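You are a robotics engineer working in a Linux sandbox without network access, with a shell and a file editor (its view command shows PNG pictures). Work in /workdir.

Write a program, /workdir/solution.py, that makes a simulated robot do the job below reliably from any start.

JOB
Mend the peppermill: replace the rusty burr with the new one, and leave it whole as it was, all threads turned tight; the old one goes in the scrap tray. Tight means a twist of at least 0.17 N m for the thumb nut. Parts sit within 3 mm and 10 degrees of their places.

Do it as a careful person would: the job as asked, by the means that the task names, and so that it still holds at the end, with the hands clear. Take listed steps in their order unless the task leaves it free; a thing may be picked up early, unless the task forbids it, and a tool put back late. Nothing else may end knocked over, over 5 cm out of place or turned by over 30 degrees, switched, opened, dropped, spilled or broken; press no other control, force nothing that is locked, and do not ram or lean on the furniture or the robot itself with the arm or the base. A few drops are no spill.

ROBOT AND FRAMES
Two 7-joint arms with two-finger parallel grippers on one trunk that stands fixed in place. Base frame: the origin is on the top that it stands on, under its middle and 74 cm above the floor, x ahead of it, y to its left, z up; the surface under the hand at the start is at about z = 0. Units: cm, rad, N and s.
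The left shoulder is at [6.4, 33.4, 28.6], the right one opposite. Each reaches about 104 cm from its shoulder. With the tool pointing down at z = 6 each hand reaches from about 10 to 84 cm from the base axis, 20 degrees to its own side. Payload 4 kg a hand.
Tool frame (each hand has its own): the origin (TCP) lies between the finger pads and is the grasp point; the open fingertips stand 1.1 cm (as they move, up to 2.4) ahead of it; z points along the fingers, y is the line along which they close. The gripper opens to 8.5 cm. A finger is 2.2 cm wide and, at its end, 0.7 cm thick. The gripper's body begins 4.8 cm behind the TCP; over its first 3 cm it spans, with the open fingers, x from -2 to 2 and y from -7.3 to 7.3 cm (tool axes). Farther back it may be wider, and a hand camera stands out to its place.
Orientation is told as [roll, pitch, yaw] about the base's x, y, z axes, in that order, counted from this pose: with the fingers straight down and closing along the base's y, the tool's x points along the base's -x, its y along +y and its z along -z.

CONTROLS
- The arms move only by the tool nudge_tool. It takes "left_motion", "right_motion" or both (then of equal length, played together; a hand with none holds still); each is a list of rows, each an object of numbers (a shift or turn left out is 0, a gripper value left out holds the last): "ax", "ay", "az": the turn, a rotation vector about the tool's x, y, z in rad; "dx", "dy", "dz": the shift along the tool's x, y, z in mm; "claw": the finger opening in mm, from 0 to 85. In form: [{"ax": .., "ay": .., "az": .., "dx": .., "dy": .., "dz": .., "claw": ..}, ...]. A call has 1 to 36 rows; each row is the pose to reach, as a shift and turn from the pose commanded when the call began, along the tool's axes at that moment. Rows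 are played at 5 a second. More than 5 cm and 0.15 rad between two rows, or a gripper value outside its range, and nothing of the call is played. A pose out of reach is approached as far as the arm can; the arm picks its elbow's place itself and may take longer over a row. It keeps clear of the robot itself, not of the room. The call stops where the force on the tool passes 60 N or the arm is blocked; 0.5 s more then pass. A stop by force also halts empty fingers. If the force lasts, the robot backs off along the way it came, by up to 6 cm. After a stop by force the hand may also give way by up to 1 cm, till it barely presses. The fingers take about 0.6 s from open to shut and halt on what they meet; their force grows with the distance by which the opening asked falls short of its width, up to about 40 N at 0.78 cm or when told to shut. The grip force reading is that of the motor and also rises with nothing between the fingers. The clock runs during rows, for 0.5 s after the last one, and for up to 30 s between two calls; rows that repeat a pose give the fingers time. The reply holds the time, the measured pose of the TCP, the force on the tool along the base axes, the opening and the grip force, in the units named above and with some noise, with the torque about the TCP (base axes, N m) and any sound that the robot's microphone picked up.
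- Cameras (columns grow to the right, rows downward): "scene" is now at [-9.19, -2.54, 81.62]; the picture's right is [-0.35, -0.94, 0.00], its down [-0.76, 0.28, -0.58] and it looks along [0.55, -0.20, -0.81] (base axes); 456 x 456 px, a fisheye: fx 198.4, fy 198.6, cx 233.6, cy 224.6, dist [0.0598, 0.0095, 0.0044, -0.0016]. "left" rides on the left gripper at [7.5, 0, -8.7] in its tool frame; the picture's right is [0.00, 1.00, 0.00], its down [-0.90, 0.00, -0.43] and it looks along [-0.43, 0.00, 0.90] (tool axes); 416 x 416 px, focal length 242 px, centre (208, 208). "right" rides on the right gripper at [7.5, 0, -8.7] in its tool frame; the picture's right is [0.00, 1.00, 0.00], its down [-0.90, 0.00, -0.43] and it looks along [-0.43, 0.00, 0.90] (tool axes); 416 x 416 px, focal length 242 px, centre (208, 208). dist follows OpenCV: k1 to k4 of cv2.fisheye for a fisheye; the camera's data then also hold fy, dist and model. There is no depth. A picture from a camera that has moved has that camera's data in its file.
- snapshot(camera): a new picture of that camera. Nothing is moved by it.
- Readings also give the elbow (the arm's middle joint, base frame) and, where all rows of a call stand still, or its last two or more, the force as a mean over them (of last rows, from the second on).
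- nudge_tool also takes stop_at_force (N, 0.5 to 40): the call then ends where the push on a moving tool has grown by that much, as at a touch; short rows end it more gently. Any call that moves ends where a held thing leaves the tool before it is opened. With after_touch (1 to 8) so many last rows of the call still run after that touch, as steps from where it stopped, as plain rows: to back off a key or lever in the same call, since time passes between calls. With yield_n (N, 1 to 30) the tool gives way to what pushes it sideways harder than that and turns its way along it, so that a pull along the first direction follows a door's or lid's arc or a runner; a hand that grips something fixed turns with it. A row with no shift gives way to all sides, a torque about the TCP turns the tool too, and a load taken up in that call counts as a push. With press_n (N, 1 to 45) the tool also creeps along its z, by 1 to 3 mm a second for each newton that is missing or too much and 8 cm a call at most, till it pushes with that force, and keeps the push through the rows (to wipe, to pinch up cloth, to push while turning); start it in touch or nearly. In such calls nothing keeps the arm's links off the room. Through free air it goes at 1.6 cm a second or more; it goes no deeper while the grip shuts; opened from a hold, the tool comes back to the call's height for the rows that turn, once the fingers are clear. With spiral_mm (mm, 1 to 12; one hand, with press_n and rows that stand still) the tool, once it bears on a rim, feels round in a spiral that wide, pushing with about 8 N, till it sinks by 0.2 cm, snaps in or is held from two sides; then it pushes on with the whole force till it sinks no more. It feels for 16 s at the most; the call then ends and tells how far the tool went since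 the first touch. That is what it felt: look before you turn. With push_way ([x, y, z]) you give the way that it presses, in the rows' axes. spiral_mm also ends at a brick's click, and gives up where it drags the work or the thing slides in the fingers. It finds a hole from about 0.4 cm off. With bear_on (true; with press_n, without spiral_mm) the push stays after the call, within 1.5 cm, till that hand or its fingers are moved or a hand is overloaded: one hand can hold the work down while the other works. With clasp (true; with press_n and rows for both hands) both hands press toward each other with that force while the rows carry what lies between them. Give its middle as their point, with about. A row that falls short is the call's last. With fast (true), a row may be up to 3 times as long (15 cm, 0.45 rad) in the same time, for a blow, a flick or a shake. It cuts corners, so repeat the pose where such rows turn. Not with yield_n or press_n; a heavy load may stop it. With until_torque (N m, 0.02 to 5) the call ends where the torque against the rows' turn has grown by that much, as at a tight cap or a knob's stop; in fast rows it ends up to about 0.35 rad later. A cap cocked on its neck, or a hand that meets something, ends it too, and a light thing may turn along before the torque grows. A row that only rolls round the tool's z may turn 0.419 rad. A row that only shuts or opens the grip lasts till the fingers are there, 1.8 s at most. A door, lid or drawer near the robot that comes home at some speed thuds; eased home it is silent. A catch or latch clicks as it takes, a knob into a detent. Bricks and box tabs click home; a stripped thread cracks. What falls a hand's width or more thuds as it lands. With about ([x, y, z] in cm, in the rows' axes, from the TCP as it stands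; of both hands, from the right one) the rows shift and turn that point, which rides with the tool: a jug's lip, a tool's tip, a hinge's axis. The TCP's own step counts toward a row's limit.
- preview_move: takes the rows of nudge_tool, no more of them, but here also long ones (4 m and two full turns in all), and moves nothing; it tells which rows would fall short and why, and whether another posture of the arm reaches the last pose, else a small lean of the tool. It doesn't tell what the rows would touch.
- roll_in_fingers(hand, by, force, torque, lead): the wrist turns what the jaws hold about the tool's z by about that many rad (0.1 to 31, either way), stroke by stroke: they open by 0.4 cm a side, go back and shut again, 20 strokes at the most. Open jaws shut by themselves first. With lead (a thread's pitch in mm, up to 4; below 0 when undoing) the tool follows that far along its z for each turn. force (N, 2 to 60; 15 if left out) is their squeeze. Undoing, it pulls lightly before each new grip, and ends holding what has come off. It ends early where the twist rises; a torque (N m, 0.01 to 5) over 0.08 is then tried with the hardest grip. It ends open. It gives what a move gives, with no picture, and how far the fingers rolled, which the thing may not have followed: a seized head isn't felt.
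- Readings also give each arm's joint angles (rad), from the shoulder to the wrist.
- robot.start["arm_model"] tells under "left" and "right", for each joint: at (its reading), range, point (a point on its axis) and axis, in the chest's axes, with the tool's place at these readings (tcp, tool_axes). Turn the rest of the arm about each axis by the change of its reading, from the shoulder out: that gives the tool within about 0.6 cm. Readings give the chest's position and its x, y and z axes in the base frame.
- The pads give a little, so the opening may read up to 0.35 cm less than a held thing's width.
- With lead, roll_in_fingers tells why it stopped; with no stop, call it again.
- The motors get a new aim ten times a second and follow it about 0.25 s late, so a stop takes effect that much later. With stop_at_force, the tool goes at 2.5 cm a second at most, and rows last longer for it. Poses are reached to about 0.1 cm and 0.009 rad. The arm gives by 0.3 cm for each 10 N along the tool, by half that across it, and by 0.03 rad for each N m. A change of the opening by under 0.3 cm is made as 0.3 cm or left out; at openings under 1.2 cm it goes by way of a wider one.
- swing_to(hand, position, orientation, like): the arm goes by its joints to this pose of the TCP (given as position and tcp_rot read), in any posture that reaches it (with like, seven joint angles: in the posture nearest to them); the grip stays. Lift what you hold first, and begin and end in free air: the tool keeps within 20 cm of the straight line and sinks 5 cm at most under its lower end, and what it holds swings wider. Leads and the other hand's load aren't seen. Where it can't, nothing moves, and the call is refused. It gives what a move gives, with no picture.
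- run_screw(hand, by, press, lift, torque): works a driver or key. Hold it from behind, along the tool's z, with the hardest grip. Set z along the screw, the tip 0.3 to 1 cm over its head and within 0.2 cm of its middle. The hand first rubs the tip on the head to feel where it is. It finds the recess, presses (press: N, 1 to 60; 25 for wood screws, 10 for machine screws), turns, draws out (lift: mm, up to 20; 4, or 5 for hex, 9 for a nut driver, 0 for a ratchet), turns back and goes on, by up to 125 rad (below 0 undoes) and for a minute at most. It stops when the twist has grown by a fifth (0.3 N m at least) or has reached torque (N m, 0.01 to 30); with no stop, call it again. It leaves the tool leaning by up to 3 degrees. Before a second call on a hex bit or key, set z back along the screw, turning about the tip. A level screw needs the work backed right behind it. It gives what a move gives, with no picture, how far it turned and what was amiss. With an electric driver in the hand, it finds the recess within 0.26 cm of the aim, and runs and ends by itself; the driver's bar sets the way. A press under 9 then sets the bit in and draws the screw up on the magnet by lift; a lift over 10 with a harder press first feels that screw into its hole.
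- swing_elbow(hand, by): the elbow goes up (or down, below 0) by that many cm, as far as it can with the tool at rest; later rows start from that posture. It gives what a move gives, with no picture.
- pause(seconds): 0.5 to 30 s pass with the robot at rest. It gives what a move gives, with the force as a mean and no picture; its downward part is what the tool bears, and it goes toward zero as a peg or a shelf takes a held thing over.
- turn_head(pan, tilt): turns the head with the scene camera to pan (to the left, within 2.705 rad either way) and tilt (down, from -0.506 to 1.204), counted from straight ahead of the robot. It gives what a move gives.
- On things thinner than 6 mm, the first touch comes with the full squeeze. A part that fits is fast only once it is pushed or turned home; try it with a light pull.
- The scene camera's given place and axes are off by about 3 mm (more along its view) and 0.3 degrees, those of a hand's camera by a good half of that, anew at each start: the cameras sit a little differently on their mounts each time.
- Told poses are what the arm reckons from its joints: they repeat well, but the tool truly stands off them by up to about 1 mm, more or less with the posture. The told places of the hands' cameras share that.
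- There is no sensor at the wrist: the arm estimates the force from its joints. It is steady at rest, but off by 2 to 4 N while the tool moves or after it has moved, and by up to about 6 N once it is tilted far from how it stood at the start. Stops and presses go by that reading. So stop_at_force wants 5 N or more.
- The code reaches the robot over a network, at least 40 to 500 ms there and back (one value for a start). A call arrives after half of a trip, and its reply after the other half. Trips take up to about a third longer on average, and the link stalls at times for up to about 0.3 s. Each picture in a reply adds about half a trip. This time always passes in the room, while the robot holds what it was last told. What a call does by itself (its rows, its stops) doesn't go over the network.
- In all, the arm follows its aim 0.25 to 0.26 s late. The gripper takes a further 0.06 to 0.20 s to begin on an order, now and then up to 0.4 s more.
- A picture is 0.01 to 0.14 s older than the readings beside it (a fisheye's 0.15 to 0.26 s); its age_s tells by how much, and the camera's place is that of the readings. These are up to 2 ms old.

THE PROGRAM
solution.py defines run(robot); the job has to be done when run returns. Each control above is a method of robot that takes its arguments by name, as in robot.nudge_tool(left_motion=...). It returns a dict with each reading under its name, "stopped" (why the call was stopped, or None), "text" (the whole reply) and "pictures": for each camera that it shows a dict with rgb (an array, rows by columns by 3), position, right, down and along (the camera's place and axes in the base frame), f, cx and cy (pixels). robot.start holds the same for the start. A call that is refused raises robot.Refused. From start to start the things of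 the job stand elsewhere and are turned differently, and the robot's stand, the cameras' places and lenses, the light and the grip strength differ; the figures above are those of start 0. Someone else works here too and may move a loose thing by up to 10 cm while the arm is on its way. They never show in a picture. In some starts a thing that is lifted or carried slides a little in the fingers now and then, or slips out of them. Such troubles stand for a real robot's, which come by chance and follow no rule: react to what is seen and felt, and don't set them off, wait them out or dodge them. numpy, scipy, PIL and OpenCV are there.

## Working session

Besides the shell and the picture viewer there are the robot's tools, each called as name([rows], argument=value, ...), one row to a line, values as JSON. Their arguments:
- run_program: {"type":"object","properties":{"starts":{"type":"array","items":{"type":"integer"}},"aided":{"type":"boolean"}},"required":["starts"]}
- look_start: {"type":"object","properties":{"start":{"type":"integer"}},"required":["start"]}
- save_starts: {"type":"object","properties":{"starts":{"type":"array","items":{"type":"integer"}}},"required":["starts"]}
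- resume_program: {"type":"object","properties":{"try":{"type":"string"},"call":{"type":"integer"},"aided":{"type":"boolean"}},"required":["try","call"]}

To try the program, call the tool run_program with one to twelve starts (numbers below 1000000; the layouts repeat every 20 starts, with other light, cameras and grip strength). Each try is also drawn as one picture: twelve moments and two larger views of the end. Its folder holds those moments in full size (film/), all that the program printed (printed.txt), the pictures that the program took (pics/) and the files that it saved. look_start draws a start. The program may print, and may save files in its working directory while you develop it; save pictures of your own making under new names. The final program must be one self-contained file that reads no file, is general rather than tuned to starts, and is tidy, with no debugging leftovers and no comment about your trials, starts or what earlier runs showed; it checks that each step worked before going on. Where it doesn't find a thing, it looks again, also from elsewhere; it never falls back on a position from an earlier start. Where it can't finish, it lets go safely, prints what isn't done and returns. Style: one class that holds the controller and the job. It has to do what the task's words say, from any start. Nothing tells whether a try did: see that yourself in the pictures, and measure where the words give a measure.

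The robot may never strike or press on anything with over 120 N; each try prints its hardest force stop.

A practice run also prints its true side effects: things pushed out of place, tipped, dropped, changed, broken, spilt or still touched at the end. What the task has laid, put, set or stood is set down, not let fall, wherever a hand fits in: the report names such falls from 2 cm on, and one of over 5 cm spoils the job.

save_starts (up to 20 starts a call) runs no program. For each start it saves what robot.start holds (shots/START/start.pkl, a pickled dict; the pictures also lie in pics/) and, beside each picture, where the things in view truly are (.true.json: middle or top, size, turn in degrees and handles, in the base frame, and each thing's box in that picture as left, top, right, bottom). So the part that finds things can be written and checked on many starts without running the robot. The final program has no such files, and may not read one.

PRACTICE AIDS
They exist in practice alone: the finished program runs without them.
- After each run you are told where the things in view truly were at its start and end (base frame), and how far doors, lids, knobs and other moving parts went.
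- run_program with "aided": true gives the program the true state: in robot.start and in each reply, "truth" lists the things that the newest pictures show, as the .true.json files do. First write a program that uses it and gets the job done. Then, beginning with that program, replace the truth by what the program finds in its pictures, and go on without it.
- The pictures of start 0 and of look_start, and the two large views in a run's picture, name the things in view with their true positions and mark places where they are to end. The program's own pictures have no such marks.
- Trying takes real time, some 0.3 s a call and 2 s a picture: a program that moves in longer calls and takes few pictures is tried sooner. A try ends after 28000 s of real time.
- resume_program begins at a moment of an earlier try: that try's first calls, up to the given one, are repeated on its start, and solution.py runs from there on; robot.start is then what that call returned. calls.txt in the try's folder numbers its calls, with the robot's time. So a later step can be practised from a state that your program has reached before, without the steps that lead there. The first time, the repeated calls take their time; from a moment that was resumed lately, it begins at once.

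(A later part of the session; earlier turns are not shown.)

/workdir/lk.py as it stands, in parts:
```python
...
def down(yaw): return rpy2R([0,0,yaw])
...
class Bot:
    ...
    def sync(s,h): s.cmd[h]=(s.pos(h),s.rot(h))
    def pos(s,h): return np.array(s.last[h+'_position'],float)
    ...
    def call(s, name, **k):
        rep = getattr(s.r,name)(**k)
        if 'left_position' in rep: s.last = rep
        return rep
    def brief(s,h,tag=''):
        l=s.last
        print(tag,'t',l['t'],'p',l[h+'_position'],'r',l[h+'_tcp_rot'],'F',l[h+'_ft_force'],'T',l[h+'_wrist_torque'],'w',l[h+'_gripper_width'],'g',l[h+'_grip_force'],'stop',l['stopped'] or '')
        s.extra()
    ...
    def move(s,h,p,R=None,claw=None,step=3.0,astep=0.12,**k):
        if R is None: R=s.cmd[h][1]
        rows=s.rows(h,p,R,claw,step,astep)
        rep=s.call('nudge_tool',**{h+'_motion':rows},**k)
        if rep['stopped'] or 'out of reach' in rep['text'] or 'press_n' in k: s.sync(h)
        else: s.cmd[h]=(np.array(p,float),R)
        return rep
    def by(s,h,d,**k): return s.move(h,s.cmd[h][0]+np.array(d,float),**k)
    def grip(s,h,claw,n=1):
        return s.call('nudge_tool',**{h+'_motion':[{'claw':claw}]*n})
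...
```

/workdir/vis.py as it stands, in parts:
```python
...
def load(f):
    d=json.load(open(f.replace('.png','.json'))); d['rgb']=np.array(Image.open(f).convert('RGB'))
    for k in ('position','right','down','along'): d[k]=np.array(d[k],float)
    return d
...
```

View /workdir/v/a.png

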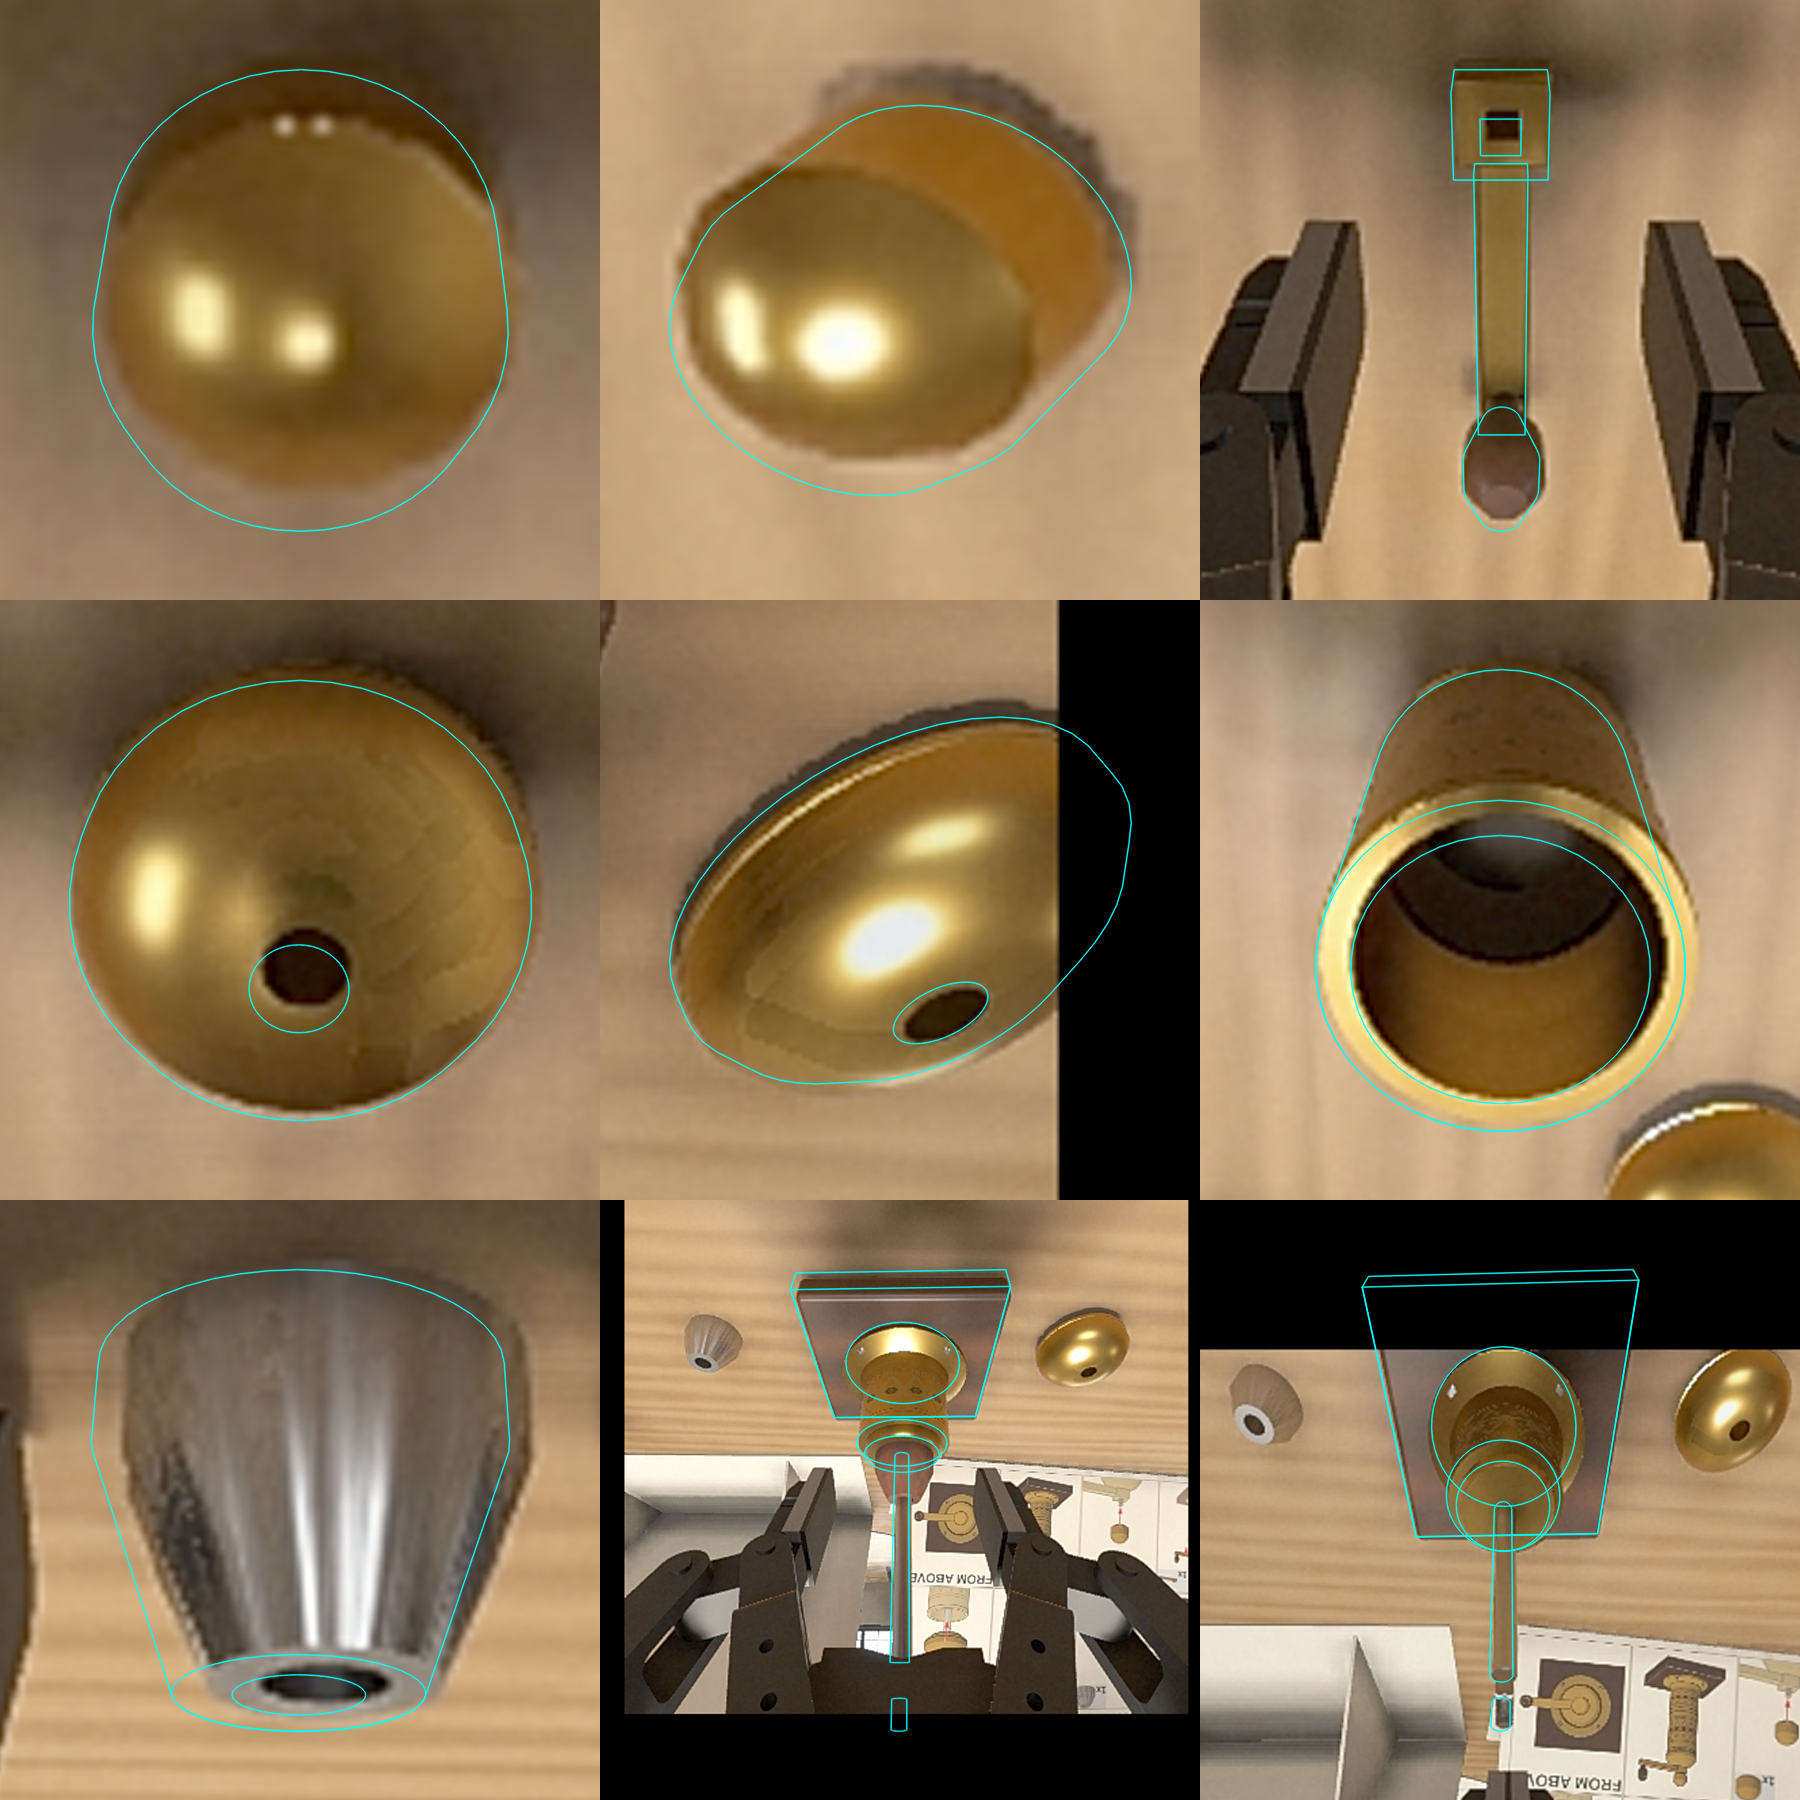

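```bash
cd /workdir; ls; cat lib.py; cat kin.py; cat vis.py; cat ov.py; cat mont.py
```

```text
ex1.py
k0.py
k1.py
kin.py
lib.py
lk.py
mont.py
ov.py
pics
runs
shots
solution.py
start0
v
vis.py
import numpy as np, cv2, math, pickle, json
from scipy.spatial.transform import Rotation as Rot
R0 = np.diag([-1.0, 1.0, -1.0])
CAM_P = np.array([7.5, 0, -8.7])
CAM_R = np.array([[0,1,0],[-0.903,0,-0.43],[-0.43,0,0.903]]).T
def rpy2R(r): return Rot.from_euler('xyz', r).as_matrix() @ R0
def R2rpy(R): return Rot.from_matrix(R @ R0.T).as_euler('xyz')
def down(yaw): return rpy2R([0,0,yaw])
def tilt(yaw,t):
    # t>0: tool points toward yaw, camera below;  t<0: tool points away from yaw, camera above
    return Rot.from_euler('z',yaw).as_matrix()@Rot.from_euler('y',-t).as_matrix()@R0
def look_pose(eye, target, up=(0,0,1)):
    a = np.array(target,float)-eye; a/=np.linalg.norm(a)
    r = np.cross(a, up); r/=np.linalg.norm(r)
    d = np.cross(a, r)
    R = np.array([r,d,a]).T @ CAM_R.T
    R = Rot.from_matrix(R).as_matrix()
    return np.array(eye,float) - R@CAM_P, R
class Bot:
    def __init__(s, robot):
        s.r = robot; s.last = robot.start; s.n=0; s.cmd={}
        if 'left_position' not in s.last: s.last=robot.pause(seconds=0.5)
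        for h in ('left','right'): s.sync(h)
    def sync(s,h): s.cmd[h]=(s.pos(h),s.rot(h))
    def pos(s,h): return np.array(s.last[h+'_position'],float)
    def rot(s,h): return rpy2R(s.last[h+'_tcp_rot'])
    def call(s, name, **k):
        rep = getattr(s.r,name)(**k)
        if 'left_position' in rep: s.last = rep
        return rep
    def brief(s,h,tag=''):
        l=s.last
        print(tag,'t',l['t'],'p',l[h+'_position'],'r',l[h+'_tcp_rot'],'F',l[h+'_ft_force'],'T',l[h+'_wrist_torque'],'w',l[h+'_gripper_width'],'g',l[h+'_grip_force'],'stop',l['stopped'] or '')
        s.extra()
    def extra(s):
        for ln in s.last['text'].split('\n'):
            if not ln.startswith(('left_','right_','t:','chest','head pan')) and 'joints allow' not in ln: print('   >',ln)
    def rows(s,h,p,R,claw=None,step=3.0,astep=0.12):
        p0,Rc=s.cmd[h]
        d=Rc.T@(np.array(p,float)-p0); w=Rot.from_matrix(Rc.T@R).as_rotvec()
        n=max(1,int(math.ceil(max(np.linalg.norm(d)/step,np.linalg.norm(w)/astep))))
        n=min(n,36)
        rows=[]
        for i in range(1,n+1):
            f=i/n
            r=dict(dx=d[0]*f*10,dy=d[1]*f*10,dz=d[2]*f*10,ax=w[0]*f,ay=w[1]*f,az=w[2]*f)
            if claw is not None: r['claw']=claw
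            rows.append({k:float(v) for k,v in r.items()})
        return rows
    def move(s,h,p,R=None,claw=None,step=3.0,astep=0.12,**k):
        if R is None: R=s.cmd[h][1]
        rows=s.rows(h,p,R,claw,step,astep)
        rep=s.call('nudge_tool',**{h+'_motion':rows},**k)
        if rep['stopped'] or 'out of reach' in rep['text'] or 'press_n' in k: s.sync(h)
        else: s.cmd[h]=(np.array(p,float),R)
        return rep
    def by(s,h,d,**k): return s.move(h,s.cmd[h][0]+np.array(d,float),**k)
    def grip(s,h,claw,n=1):
        return s.call('nudge_tool',**{h+'_motion':[{'claw':claw}]*n})
    def swing(s,h,p,R,**k):
        rep=s.call('swing_to',hand=h,position=[float(x) for x in p],orientation=[float(x) for x in R2rpy(R)],**k)
        s.cmd[h]=(np.array(p,float),R)
        return rep
    def snap(s,c,names=()):
        rep=s.call('snapshot',camera=c)
        for t in rep.get('truth',[]) if isinstance(rep.get('truth',[]),list) else rep['truth'].get('things',[]):
            if any(n in t['name'] for n in names): print('    TRUE',t['name'],t.get('centre'),t.get('size'),t.get('yaw'),t.get('tilt'),t.get('foot_top_z'))
        return rep['pictures'][c]
L1,L2,L3=42.08,31.43,30.95
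QMAX=np.array([3.054,2.199,3.054,2.531,3.054,2.042,3.054])
def zyz(R,s):
    b=s*np.arccos(np.clip(R[...,2,2],-1,1))
    return np.arctan2(s*R[...,1,2],s*R[...,0,2]), b, np.arctan2(s*R[...,2,1],-s*R[...,2,0])
def ik(h,p,R,phi):
    """all postures for swivel angles phi: q (4,n,7), elbow (n,3), wrist"""
    sg=1 if h=='left' else -1
    S=np.array([6,33*sg,28.58]); W=np.array(p)-L3*R[:,2]
    d=np.linalg.norm(W-S); n=(W-S)/d
    c=(d*d-L1*L1-L2*L2)/(2*L1*L2)
    if abs(c)>=1: return None
    t4=np.arccos(c); a=(L1*L1-L2*L2+d*d)/(2*d); r=np.sqrt(L1*L1-a*a)
    u=np.array([0,0,1.])-n*n[2]; u/=np.linalg.norm(u); v=np.cross(n,u)
    E=S+a*n+r*(np.cos(phi)[:,None]*u+np.sin(phi)[:,None]*v)
    z3=(E-S)/L1; f=(W-E)/L2; y3=np.cross(z3,f); y3/=np.linalg.norm(y3,axis=1)[:,None]
    R3=np.stack([np.cross(y3,z3),y3,z3],-1); R4=np.stack([np.cross(y3,f),y3,f],-1)
    Rw=np.swapaxes(R4,1,2)@(R@np.diag([-1,-1,1.]))
    Q=[]
    for s1 in (1,-1):
        for s2 in (1,-1):
            a1,a2,a3=zyz(R3,s1); a5,a6,a7=zyz(Rw,s2)
            Q.append(np.stack([-sg*a1,a2,sg*a3,np.full_like(a1,t4),sg*a5,a6,sg*a7],-1))
    return np.array(Q),E,W
def best_q(b,h,p,R):
    phi=np.linspace(-1.2,1.2,49)
    Q,E,W=ik(h,p,R,phi)
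    m=(QMAX-np.abs(Q)).min(-1)
    cur=np.array(b.last[h+'_joint angles'])
    sc=np.minimum(m,0.5)*10-0.3*np.abs(Q-cur).sum(-1)-np.abs(phi)
    i=np.unravel_index(sc.argmax(),sc.shape)
    return [float(x) for x in Q[i]]
def tip(w): return 1.01+math.sqrt(5.715**2-(w/2-0.53)**2)-4.34
def burr_pose(c,yaw,t,back=0.5,clear=0.15):
    R=tilt(yaw,t); f=np.array([math.cos(yaw),math.sin(yaw),0])
    corner=np.array(c,float)-back*f+[0,0,clear]
    return corner-R@np.array([1.1,0,tip(3.3)]),R
import numpy as np, cv2, json
from PIL import Image
def load(f):
    d=json.load(open(f.replace('.png','.json'))); d['rgb']=np.array(Image.open(f).convert('RGB'))
    for k in ('position','right','down','along'): d[k]=np.array(d[k],float)
    return d
def ray(c,u,v): return c['right']*(u-c['cx'])/c['f']+c['down']*(v-c['cy'])/c['f']+c['along']
def hit(c,u,v,ax,val):
    r=ray(c,u,v); return c['position']+r*(val-c['position'][ax])/r[ax]
def proj(c,P):
    d=np.asarray(P,float)-c['position']; z=d@c['along']
    return np.stack([c['cx']+c['f']*(d@c['right'])/z,c['cy']+c['f']*(d@c['down'])/z],-1)
from vis import *
def ring(r,z,n=48):
    a=np.linspace(0,2*np.pi,n,endpoint=False); return np.c_[r*np.cos(a),r*np.sin(a),np.full(n,z)]
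def lathe(prof): return np.vstack([ring(r,z) for r,z in prof])
def box(x0,x1,hy,z0,z1): return np.array([[x,y,z] for x in (x0,x1) for y in (-hy,hy) for z in (z0,z1)],float)
MOD={'nut':[lathe([(1.25,0),(1.25,1.2),(1.1,1.65),(0.7,2.02),(0.1,2.2)])],
 'cover':[lathe([(2.1,0),(2.8,0.6),(2.8,1.2),(2.45,1.9),(1.7,2.6),(0.6,3.0)]),ring(0.55,3.0)],
 'barrel':[lathe([(2.65,0),(2.65,8)]),ring(2.65,8),ring(2.15,8)],
 'burr':[lathe([(1.7,0),(1.7,0.7),(0.95,2.7)]),ring(0.95,2.7),ring(0.5,2.7)],
 'crank':[box(-0.95,0.95,0.95,0,1.2),box(0.95,7.9,0.55,0.5,1.0),lathe([(0.45,1.0),(0.85,2.2),(0.8,3.0),(0.45,3.7)])+[7.5,0,0],box(-0.4,0.4,0.4,1.2,1.2)],
 'base':[box(-6,6,6,0,1.6),box(-6,6,6,1.6,1.6),ring(3.9,1.8),ring(2.65,8),ring(2.15,8.7),lathe([(0.4,8.7),(0.4,18.5)]),lathe([(0.3,19.7),(0.3,20.6)])]}
def tile(f,name,p,yaw=0,size=None,off=(0,0,0),S=600):
    c=load(f); y=np.radians(yaw); R=np.array([[np.cos(y),-np.sin(y),0],[np.sin(y),np.cos(y),0],[0,0,1]])
    c['position']=c['position']+off[0]*c['right']+off[1]*c['down']+off[2]*c['along']
    U=[proj(c,m@R.T+p) for m in MOD[name]]; A=np.vstack(U); mid=(A.min(0)+A.max(0))/2; s=size or (A.max(0)-A.min(0)).max()*1.3
    k=S/s; M=np.array([[k,0,S/2-k*(mid[0]-0.5)],[0,k,S/2-k*(mid[1]-0.5)]])
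    im=cv2.warpAffine(c['rgb'],M,(S,S),flags=cv2.INTER_CUBIC); im=(255*(im/255.)**0.7).astype(np.uint8)
    for u in U:
        h=cv2.convexHull(((u-mid)*k+S/2).astype(np.float32)); cv2.polylines(im,[(h*16).astype(np.int32)],True,(0,255,255),1,cv2.LINE_AA,4)
    return im
def sheet(T,cols,out='v/a.png'):
    while len(T)%cols: T.append(T[0]*0)
    Image.fromarray(np.vstack([np.hstack(T[i:i+cols]) for i in range(0,len(T),cols)])).save(out)
if __name__=='__main__':
    P6='runs/006_start0/pics/%03d_right.png';P7='runs/007_start0/pics/%03d_right.png'
    o=(0.12,0,0)
    sheet([tile(P6%26,'nut',[40.07,-34,0],off=o),tile(P6%63,'nut',[40.07,-34,0],off=o),tile(P6%44,'crank',[50.28,-34.9,0],off=o),
      tile(P6%63,'cover',[38,-21.9,0],off=o),tile(P7%96,'cover',[38,-21.9,0],off=o),tile(P6%82,'barrel',[28.1,-27,0],off=o),
      tile(P7%127,'burr',[63.1,-22.2,0],off=o),tile(P7%93,'base',[50,-20.92,0],1,off=o),tile(P7%134,'base',[50,-20.92,0],1,off=o)],3)
import sys
from PIL import Image, ImageDraw
# usage: mont.py out scale cols files...
out=sys.argv[1]; sc=float(sys.argv[2]); cols=int(sys.argv[3]); fs=sys.argv[4:]
ims=[Image.open(f).convert('RGB') for f in fs]
ims=[i.resize((int(i.width*sc),int(i.height*sc)),Image.BICUBIC) for i in ims]
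w=max(i.width for i in ims); h=max(i.height for i in ims)
rows=(len(ims)+cols-1)//cols
M=Image.new('RGB',(w*cols,h*rows))
for k,(i,f) in enumerate(zip(ims,fs)):
    ImageDraw.Draw(i).text((3,3),f.replace('runs/','').replace('pics/','')[-40:],fill=(0,255,255))
    M.paste(i,((k%cols)*w,(k//cols)*h))
M.save(out)
```

```bash
cd /workdir; ls runs; ls shots/0 shots/0/pics; cat shots/0/pics/*scene*.true.json | head -120; cat shots/0/pics/000_scene.json
```

```text
002_start0
003_start0
004_start0
005_start0
006_start0
007_start0
008_start0
009_start0
010_start0
011_start0
012_start0
013_start17
shots/0:
pics
start.pkl

shots/0/pics:
000_left.json
000_left.png
000_left.true.json
000_right.json
000_right.png
000_right.true.json
000_scene.json
000_scene.png
000_scene.true.json
{"time_s": 0.0, "things": [{"name": "new burr", "centre": [63.1, -22.2, 1.4], "size": [3.4, 3.4, 2.7], "yaw": 57.0, "tilt": 0, "foot_top_z": [0.0, 2.7]}, {"name": "mill barrel", "centre": [50.0, -21.0, 12.0], "size": [5.4, 5.3, 8.0], "yaw": 0.0, "tilt": 0, "foot_top_z": [8.0, 16.0], "box": [220, 200, 232, 213]}, {"name": "domed cover", "centre": [50.0, -21.0, 16.9], "size": [5.6, 5.6, 3.0], "yaw": 0.0, "tilt": 0, "foot_top_z": [15.4, 18.4], "box": [221, 191, 234, 202]}, {"name": "mill crank", "centre": [53.7, -21.0, 20.4], "size": [9.3, 1.9, 3.7], "yaw": 0.0, "tilt": 0, "foot_top_z": [18.5, 22.2], "box": [219, 175, 229, 195]}, {"name": "thumb nut", "centre": [50.0, -21.0, 20.8], "size": [2.5, 2.5, 2.2], "yaw": 0.0, "tilt": 0, "foot_top_z": [19.7, 21.9]}, {"name": "mill scrap", "top": [82.2, -15.2, 0.4], "size": [9.4, 9.4], "yaw": 19.0}, {"name": "leaflet", "centre": [30.4, 6.5, 13.3], "size": [42.0, 19.3, 26.5], "yaw": -8.0, "tilt": 0, "foot_top_z": [0.0, 26.5], "box": [150, 195, 212, 322]}]}{"position":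 [-9.19, -2.54, 81.62], "right": [-0.3494, -0.937, 0.0], "down": [-0.7621, 0.2842, -0.5818], "along": [0.5452, -0.2033, -0.8133], "f": 198.4, "cx": 233.6, "cy": 224.6, "fy": 198.6, "dist": [0.0598, 0.0095, 0.0044, -0.0016], "model": "fisheye", "age_s": 0.179}
```

```bash
cd /workdir; python mont.py v/a.png 1.1 3 shots/0/pics/000_scene.png shots/0/pics/000_left.png shots/0/pics/000_right.png shots/1/pics/000_scene.png shots/1/pics/000_left.png shots/1/pics/000_right.png shots/7/pics/000_scene.png shots/7/pics/000_left.png shots/7/pics/000_right.png; python - <<'E'
import json,glob
for s in range(20):
    T={}
    for f in glob.glob(f'shots/{s}/pics/*.true.json'):
        for t in json.load(open(f))['things']:
            T[t['name']]=t
    print(s,' | '.join(f"{n}:{(t.get('centre') or t.get('top'))[:2]} y{t.get('yaw')}" for n,t in sorted(T.items()) if n not in('mill barrel','domed cover','rusty burr')))
E
```

```text
0 leaflet:[30.4, 6.5] y-8.0 | mill crank:[53.7, -21.0] y0.0 | mill scrap:[82.2, -15.2] y19.0 | new burr:[63.1, -22.2] y57.0 | thumb nut:[50.0, -21.0] y0.0
1 baking board:[19.5, -15.0] y0.0 | leaflet:[29.0, 10.9] y0.0 | meat pide:[19.5, -7.5] y2.0 | mill crank:[51.3, 36.0] y180.0 | mill scrap:[32.2, 34.6] y-34.0 | new burr:[45.1, 45.1] y-71.0 | scrap tray:[32.2, 34.6] y-34.0 | spinach pide:[19.5, -15.0] y-2.0 | thumb nut:[55.0, 36.0] y-180.0 | white pizza box lid:[44.5, -21.0] yNone | white pizza box lid flap:[33.4, -21.0] yNone | white pizza box right back ear:[56.1, -9.5] yNone | white pizza box right lid wing:[44.2, -10.4] yNone
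2 leaflet:[29.0, 10.9] y0.0 | meat pide:[19.5, -7.5] y2.0 | mill crank:[51.3, 36.0] y180.0 | mill scrap:[38.1, 41.3] y-53.0 | new burr:[50.2, 50.6] y23.0 | pepper mill base:[55.0, 36.0] y180.0 | scrap tray:[38.1, 41.3] y-53.0 | white pizza box right back ear:[56.1, -9.5] yNone | white pizza box right lid wing:[44.2, -10.4] yNone | white pizza box right side:[68.2, -9.4] yNone
3 leaflet:[29.0, 10.9] y0.0 | meat pide:[19.5, -7.5] y2.0 | mill crank:[51.3, 36.0] y-180.0 | mill scrap:[37.0, 35.8] y-58.0 | new burr:[23.4, 41.1] y-25.0 | pepper mill base:[55.0, 36.0] y-180.0 | scrap tray:[37.0, 35.8] y-58.0 | thumb nut:[55.0, 36.0] y-180.0 | white pizza box lid:[44.6, -21.0] yNone | white pizza box right back ear:[56.2, -9.4] yNone | white pizza box right lid wing:[44.2, -10.4] yNone | white pizza box right side:[68.2, -9.4] yNone
4 leaflet:[29.4, 4.5] y-13.0 | mill crank:[53.7, -21.0] y0.0 | mill scrap:[79.6, -32.6] y55.0 | new burr:[58.7, -32.1] y-97.0 | pepper mill base:[50.0, -21.0] y0.0 | thumb nut:[50.0, -21.0] y0.0
5 leaflet:[81.0, 9.1] y180.0 | mill crank:[58.7, -16.0] y0.0 | mill scrap:[89.1, -12.9] y-29.0 | new burr:[68.6, -7.9] y-82.0 | pepper mill base:[55.0, -16.0] y0.0 | thumb nut:[55.0, -16.0] y0.0 | white pizza box right back ear:[53.9, 29.4] yNone | white pizza box right front ear:[29.6, 29.4] yNone | white pizza box right side:[41.8, 29.4] yNone
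6 leaflet:[32.2, 9.1] y-7.0 | mill crank:[58.7, -16.0] y0.0 | mill scrap:[82.1, -26.7] y26.0 | new burr:[64.8, -28.2] y81.0
7 leaflet:[35.6, 31.0] y-101.0 | mill crank:[14.0, 1.3] y-90.0 | mill scrap:[5.6, -18.4] y85.0 | new burr:[12.7, -7.5] y166.0 | pepper mill base:[14.0, 5.0] y-90.0 | thumb nut:[14.0, 5.0] y-90.0
8 leaflet:[35.4, 10.4] y-1.0 | mill crank:[58.7, -16.0] y0.0 | mill scrap:[85.5, -20.6] y35.0 | new burr:[71.0, -25.4] y-71.0 | thumb nut:[55.0, -16.0] y0.0
9 leaflet:[29.0, 10.9] y0.0 | meat pide:[19.5, -7.5] y2.0 | mill crank:[51.3, 36.0] y180.0 | mill scrap:[31.4, 37.9] y-178.0 | new burr:[22.3, 42.7] y-37.0 | thumb nut:[55.0, 36.0] y-180.0 | white pizza box right lid wing:[44.2, -10.4] yNone
10 leaflet:[29.0, 10.9] y0.0 | meat pide:[19.5, -7.5] y2.0 | mill crank:[51.3, 36.0] y180.0 | mill scrap:[36.0, 42.9] y-111.0 | new burr:[33.9, 32.2] y92.0 | pepper mill base:[55.0, 36.0] y180.0 | scrap tray:[36.0, 42.9] y-111.0 | thumb nut:[55.0, 36.0] y-180.0 | white pizza box right lid wing:[44.2, -10.4] yNone
11 leaflet:[29.0, 10.9] y0.0 | mill crank:[51.3, 36.0] y-180.0 | mill scrap:[27.8, 43.9] y147.0 | new burr:[44.9, 38.6] y-56.0 | scrap tray:[27.8, 43.9] y147.0 | white pizza box lid:[44.6, -21.0] yNone | white pizza box right back ear:[56.2, -9.4] yNone | white pizza box right lid wing:[44.2, -10.4] yNone
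12 leaflet:[29.0, 10.9] y0.0 | mill crank:[51.3, 36.0] y180.0 | mill scrap:[34.6, 30.1] y174.0 | new burr:[37.9, 39.7] y50.0 | thumb nut:[55.0, 36.0] y-180.0
13 leaflet:[29.0, 10.9] y0.0 | mill crank:[51.3, 36.0] y180.0 | mill scrap:[33.6, 52.3] y108.0 | new burr:[40.7, 38.0] y81.0 | pepper mill base:[55.0, 36.0] y180.0 | scrap tray:[33.6, 52.3] y108.0 | thumb nut:[55.0, 36.0] y-180.0
14 leaflet:[29.0, 10.9] y0.0 | mill crank:[51.3, 36.0] y180.0 | mill scrap:[35.1, 35.6] y143.0 | new burr:[43.6, 47.1] y11.0 | pepper mill base:[55.0, 36.0] y180.0 | scrap tray:[35.1, 35.6] y143.0 | thumb nut:[55.0, 36.0] y-180.0
15 leaflet:[29.0, 10.9] y0.0 | mill crank:[51.3, 36.0] y180.0 | mill scrap:[23.8, 40.4] y107.0 | new burr:[42.3, 48.8] y146.0 | pepper mill base:[55.0, 36.0] y180.0 | scrap tray:[23.8, 40.4] y107.0 | thumb nut:[55.0, 36.0] y-180.0
16 leaflet:[29.7, 4.6] y-12.0 | mill crank:[53.7, -21.0] y0.0 | mill scrap:[73.6, -19.3] y-8.0 | new burr:[59.6, -16.3] y-178.0 | pepper mill base:[50.0, -21.0] y0.0 | thumb nut:[50.0, -21.0] y0.0
17 leaflet:[41.2, 36.4] y-94.0 | mill crank:[14.0, 1.3] y-90.0 | mill scrap:[10.4, -13.0] y-175.0 | new burr:[2.8, 10.2] y-61.0 | pepper mill base:[14.0, 5.0] y-90.0 | scrap tray:[10.4, -13.0] y-175.0 | thumb nut:[14.0, 5.0] y-90.0 | white pizza box right lid wing:[60.4, -5.8] yNone
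18 leaflet:[39.1, -21.0] y90.0 | mill crank:[14.0, 1.3] y-90.0 | mill scrap:[19.8, -9.6] y-50.0 | new burr:[2.5, -21.7] y-130.0 | scrap tray:[19.8, -9.6] y-50.0 | thumb nut:[14.0, 5.0] y-90.0 | white pizza box right back ear:[59.5, 6.1] yNone | white pizza box right front ear:[59.4, 30.4] yNone | white pizza box right side:[59.4, 18.2] yNone
19 leaflet:[32.8, 6.9] y-2.0 | mill crank:[58.7, -16.0] y0.0 | mill scrap:[74.1, -22.7] y-84.0 | new burr:[71.8, -34.9] y-27.0 | pepper mill base:[55.0, -16.0] y0.0 | thumb nut:[55.0, -16.0] y0.0
```

View /workdir/v/a.png

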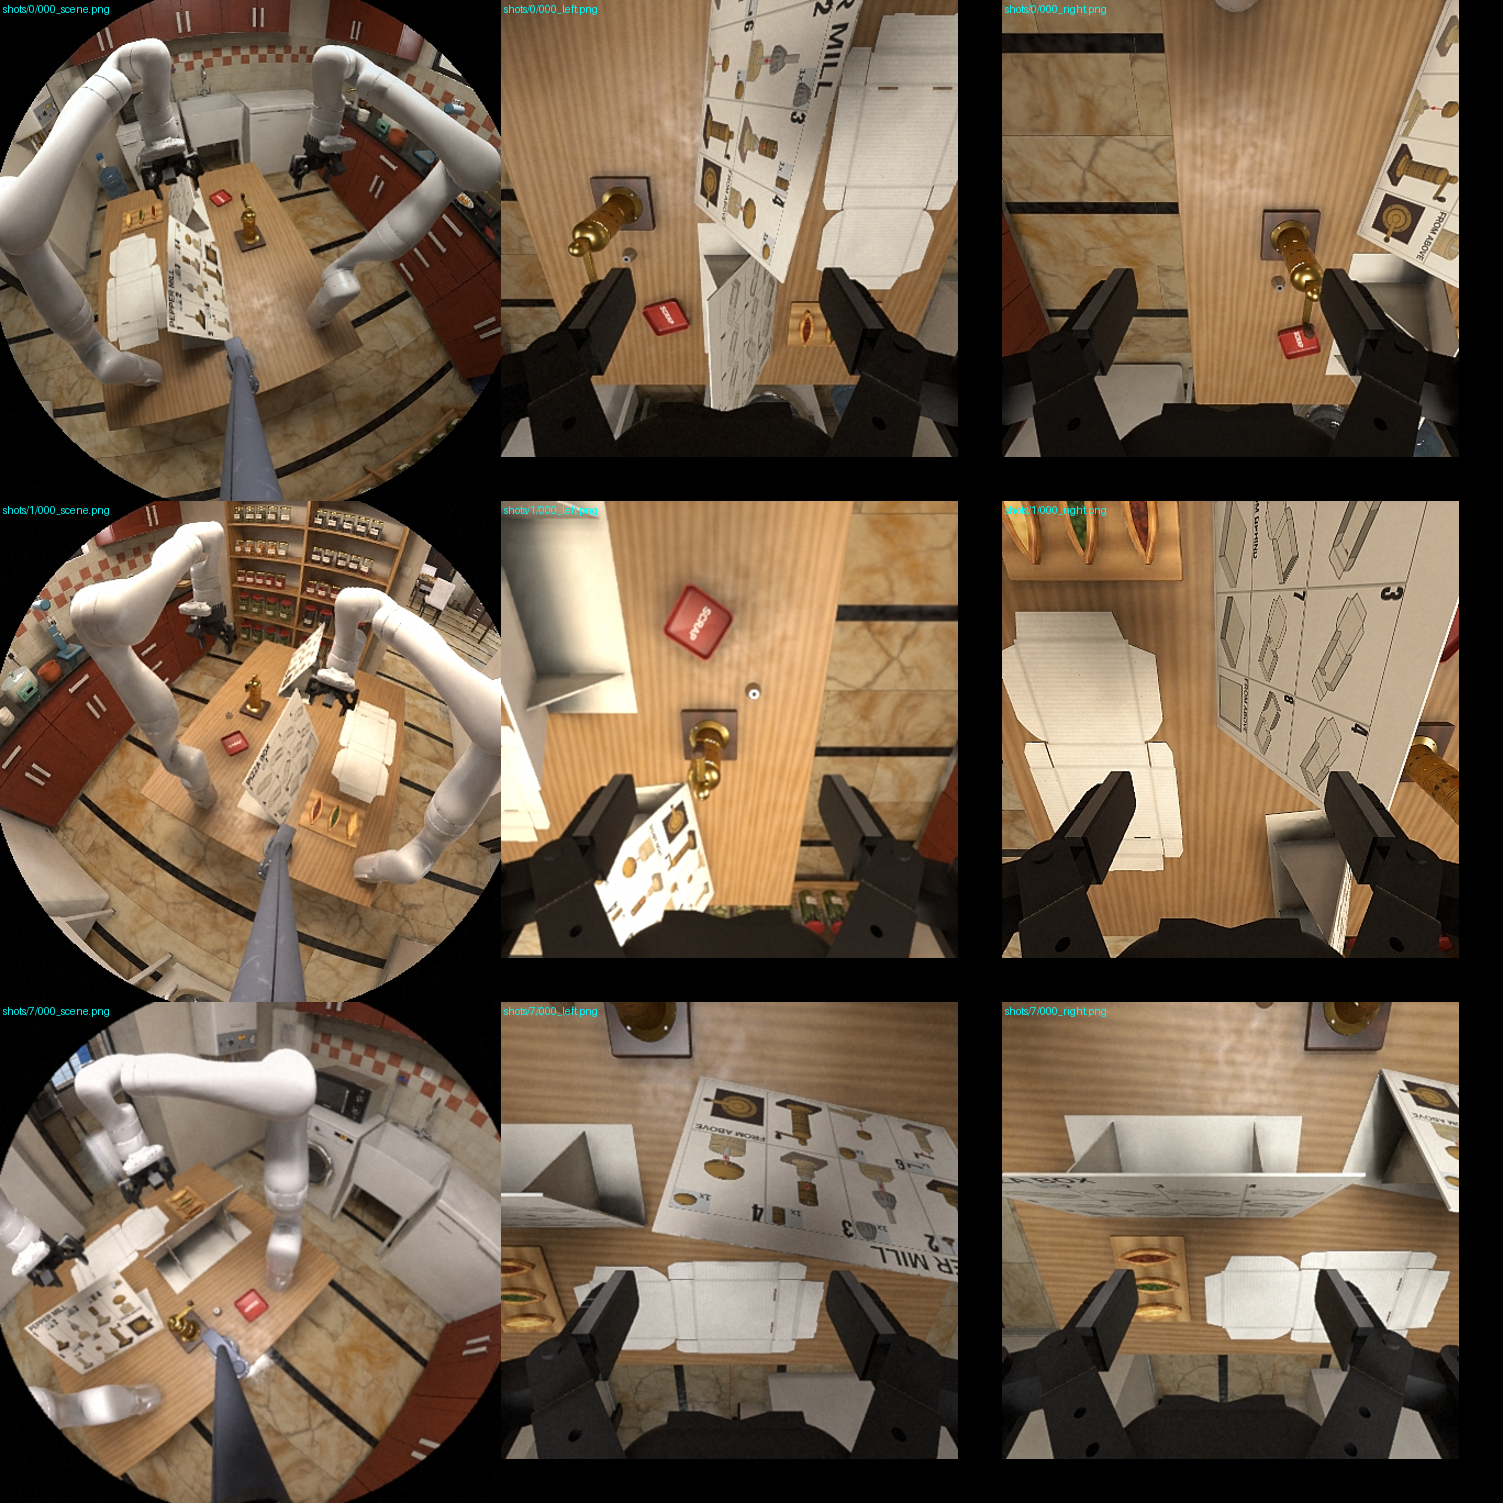

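```bash
cd /workdir; cat > ex1.py <<'E'
def tru(b,h,name):
    rep=b.call('snapshot',camera=h); T=rep['truth']; T=T if isinstance(T,list) else T['things']
    for t in T:
        if t['name']==name:
            print('    TRUE',name,t['centre'],t['size'],t['yaw'],t['tilt'],t['foot_top_z']); return t
def run(robot):
    b=Bot(robot); h='right'; M=np.array([50,-20.93])
    b.brief(h,'start')
    for rows in ([{'dz':-50}],[{'az':1.0},{'az':2.0},{'az':3.0},{'az':4.0}],[{'az':-1.0},{'az':-2.0},{'az':-3.0},{'az':-4.0}],[{'dx':-200},{'dx':-400},{'dx':-600}],[{'dx':300,'dy':200},{'dx':560,'dy':200}]):
        r=robot.preview_move(right_motion=rows); print(rows,{k:v for k,v in r.items() if k not in('truth','pictures')})
    Y=1.2
    def go(xy,z,yaw=Y,claw=None,top=31):
        p=b.cmd[h][0]; b.move(h,[p[0],p[1],top],step=4); b.move(h,[xy[0],xy[1],top],down(yaw),claw=claw,step=4,astep=.14); b.move(h,[xy[0],xy[1],z],step=4)
    def lower(z,f=5,step=.3):
        p=b.cmd[h][0]; b.move(h,[p[0],p[1],z],step=step,stop_at_force=f); b.brief(h,'lower')
    # barrel, cover back
    go([28.1,-27],8.5,claw=80); b.grip(h,0); go(M,18.5); lower(16); b.grip(h,80); 
    go([38,-21.9],2.25,claw=80); b.grip(h,0); go(M,22,top=26); lower(17); b.grip(h,80); b.by(h,[0,0,7]); tru(b,h,'domed cover')
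    go([50.28,-34.9],9,0,claw=35,top=26); t=tru(b,h,'mill crank'); b.by(h,[0,0,-6.55]); b.grip(h,0); b.brief(h,'grip'); b.by(h,[0,0,3],step=.5); b.brief(h,'lift'); tru(b,h,'mill crank')
    go(M,24.5,0,top=26); b.brief(h,'over'); tru(b,h,'mill crank')
    for dx,dy,da in [(0,0,0),(.1,0,0),(0,.1,0),(-.18,0,0),(0,-.18,0),(0,0,4),(0,0,-8),(0,0,14),(.3,.2,0)]:
        b.move(h,[M[0]+dx,M[1]+dy,24],down(np.radians(da))); print('TRY',dx,dy,da); lower(20.3)
        if b.pos(h)[2]>21.3:
            b.call('nudge_tool',right_motion=[{}]*2,press_n=6,spiral_mm=4); b.sync(h); b.brief(h,'spiral')
        tru(b,h,'mill crank')
        p=b.cmd[h][0]; b.move(h,[p[0],p[1],24],step=.5); b.brief(h,'up')
        if b.last[h+'_gripper_width']<1: break
    tru(b,h,'pepper mill base')
E
cat lk.py ex1.py > solution.py
```

```text
(no output)
```

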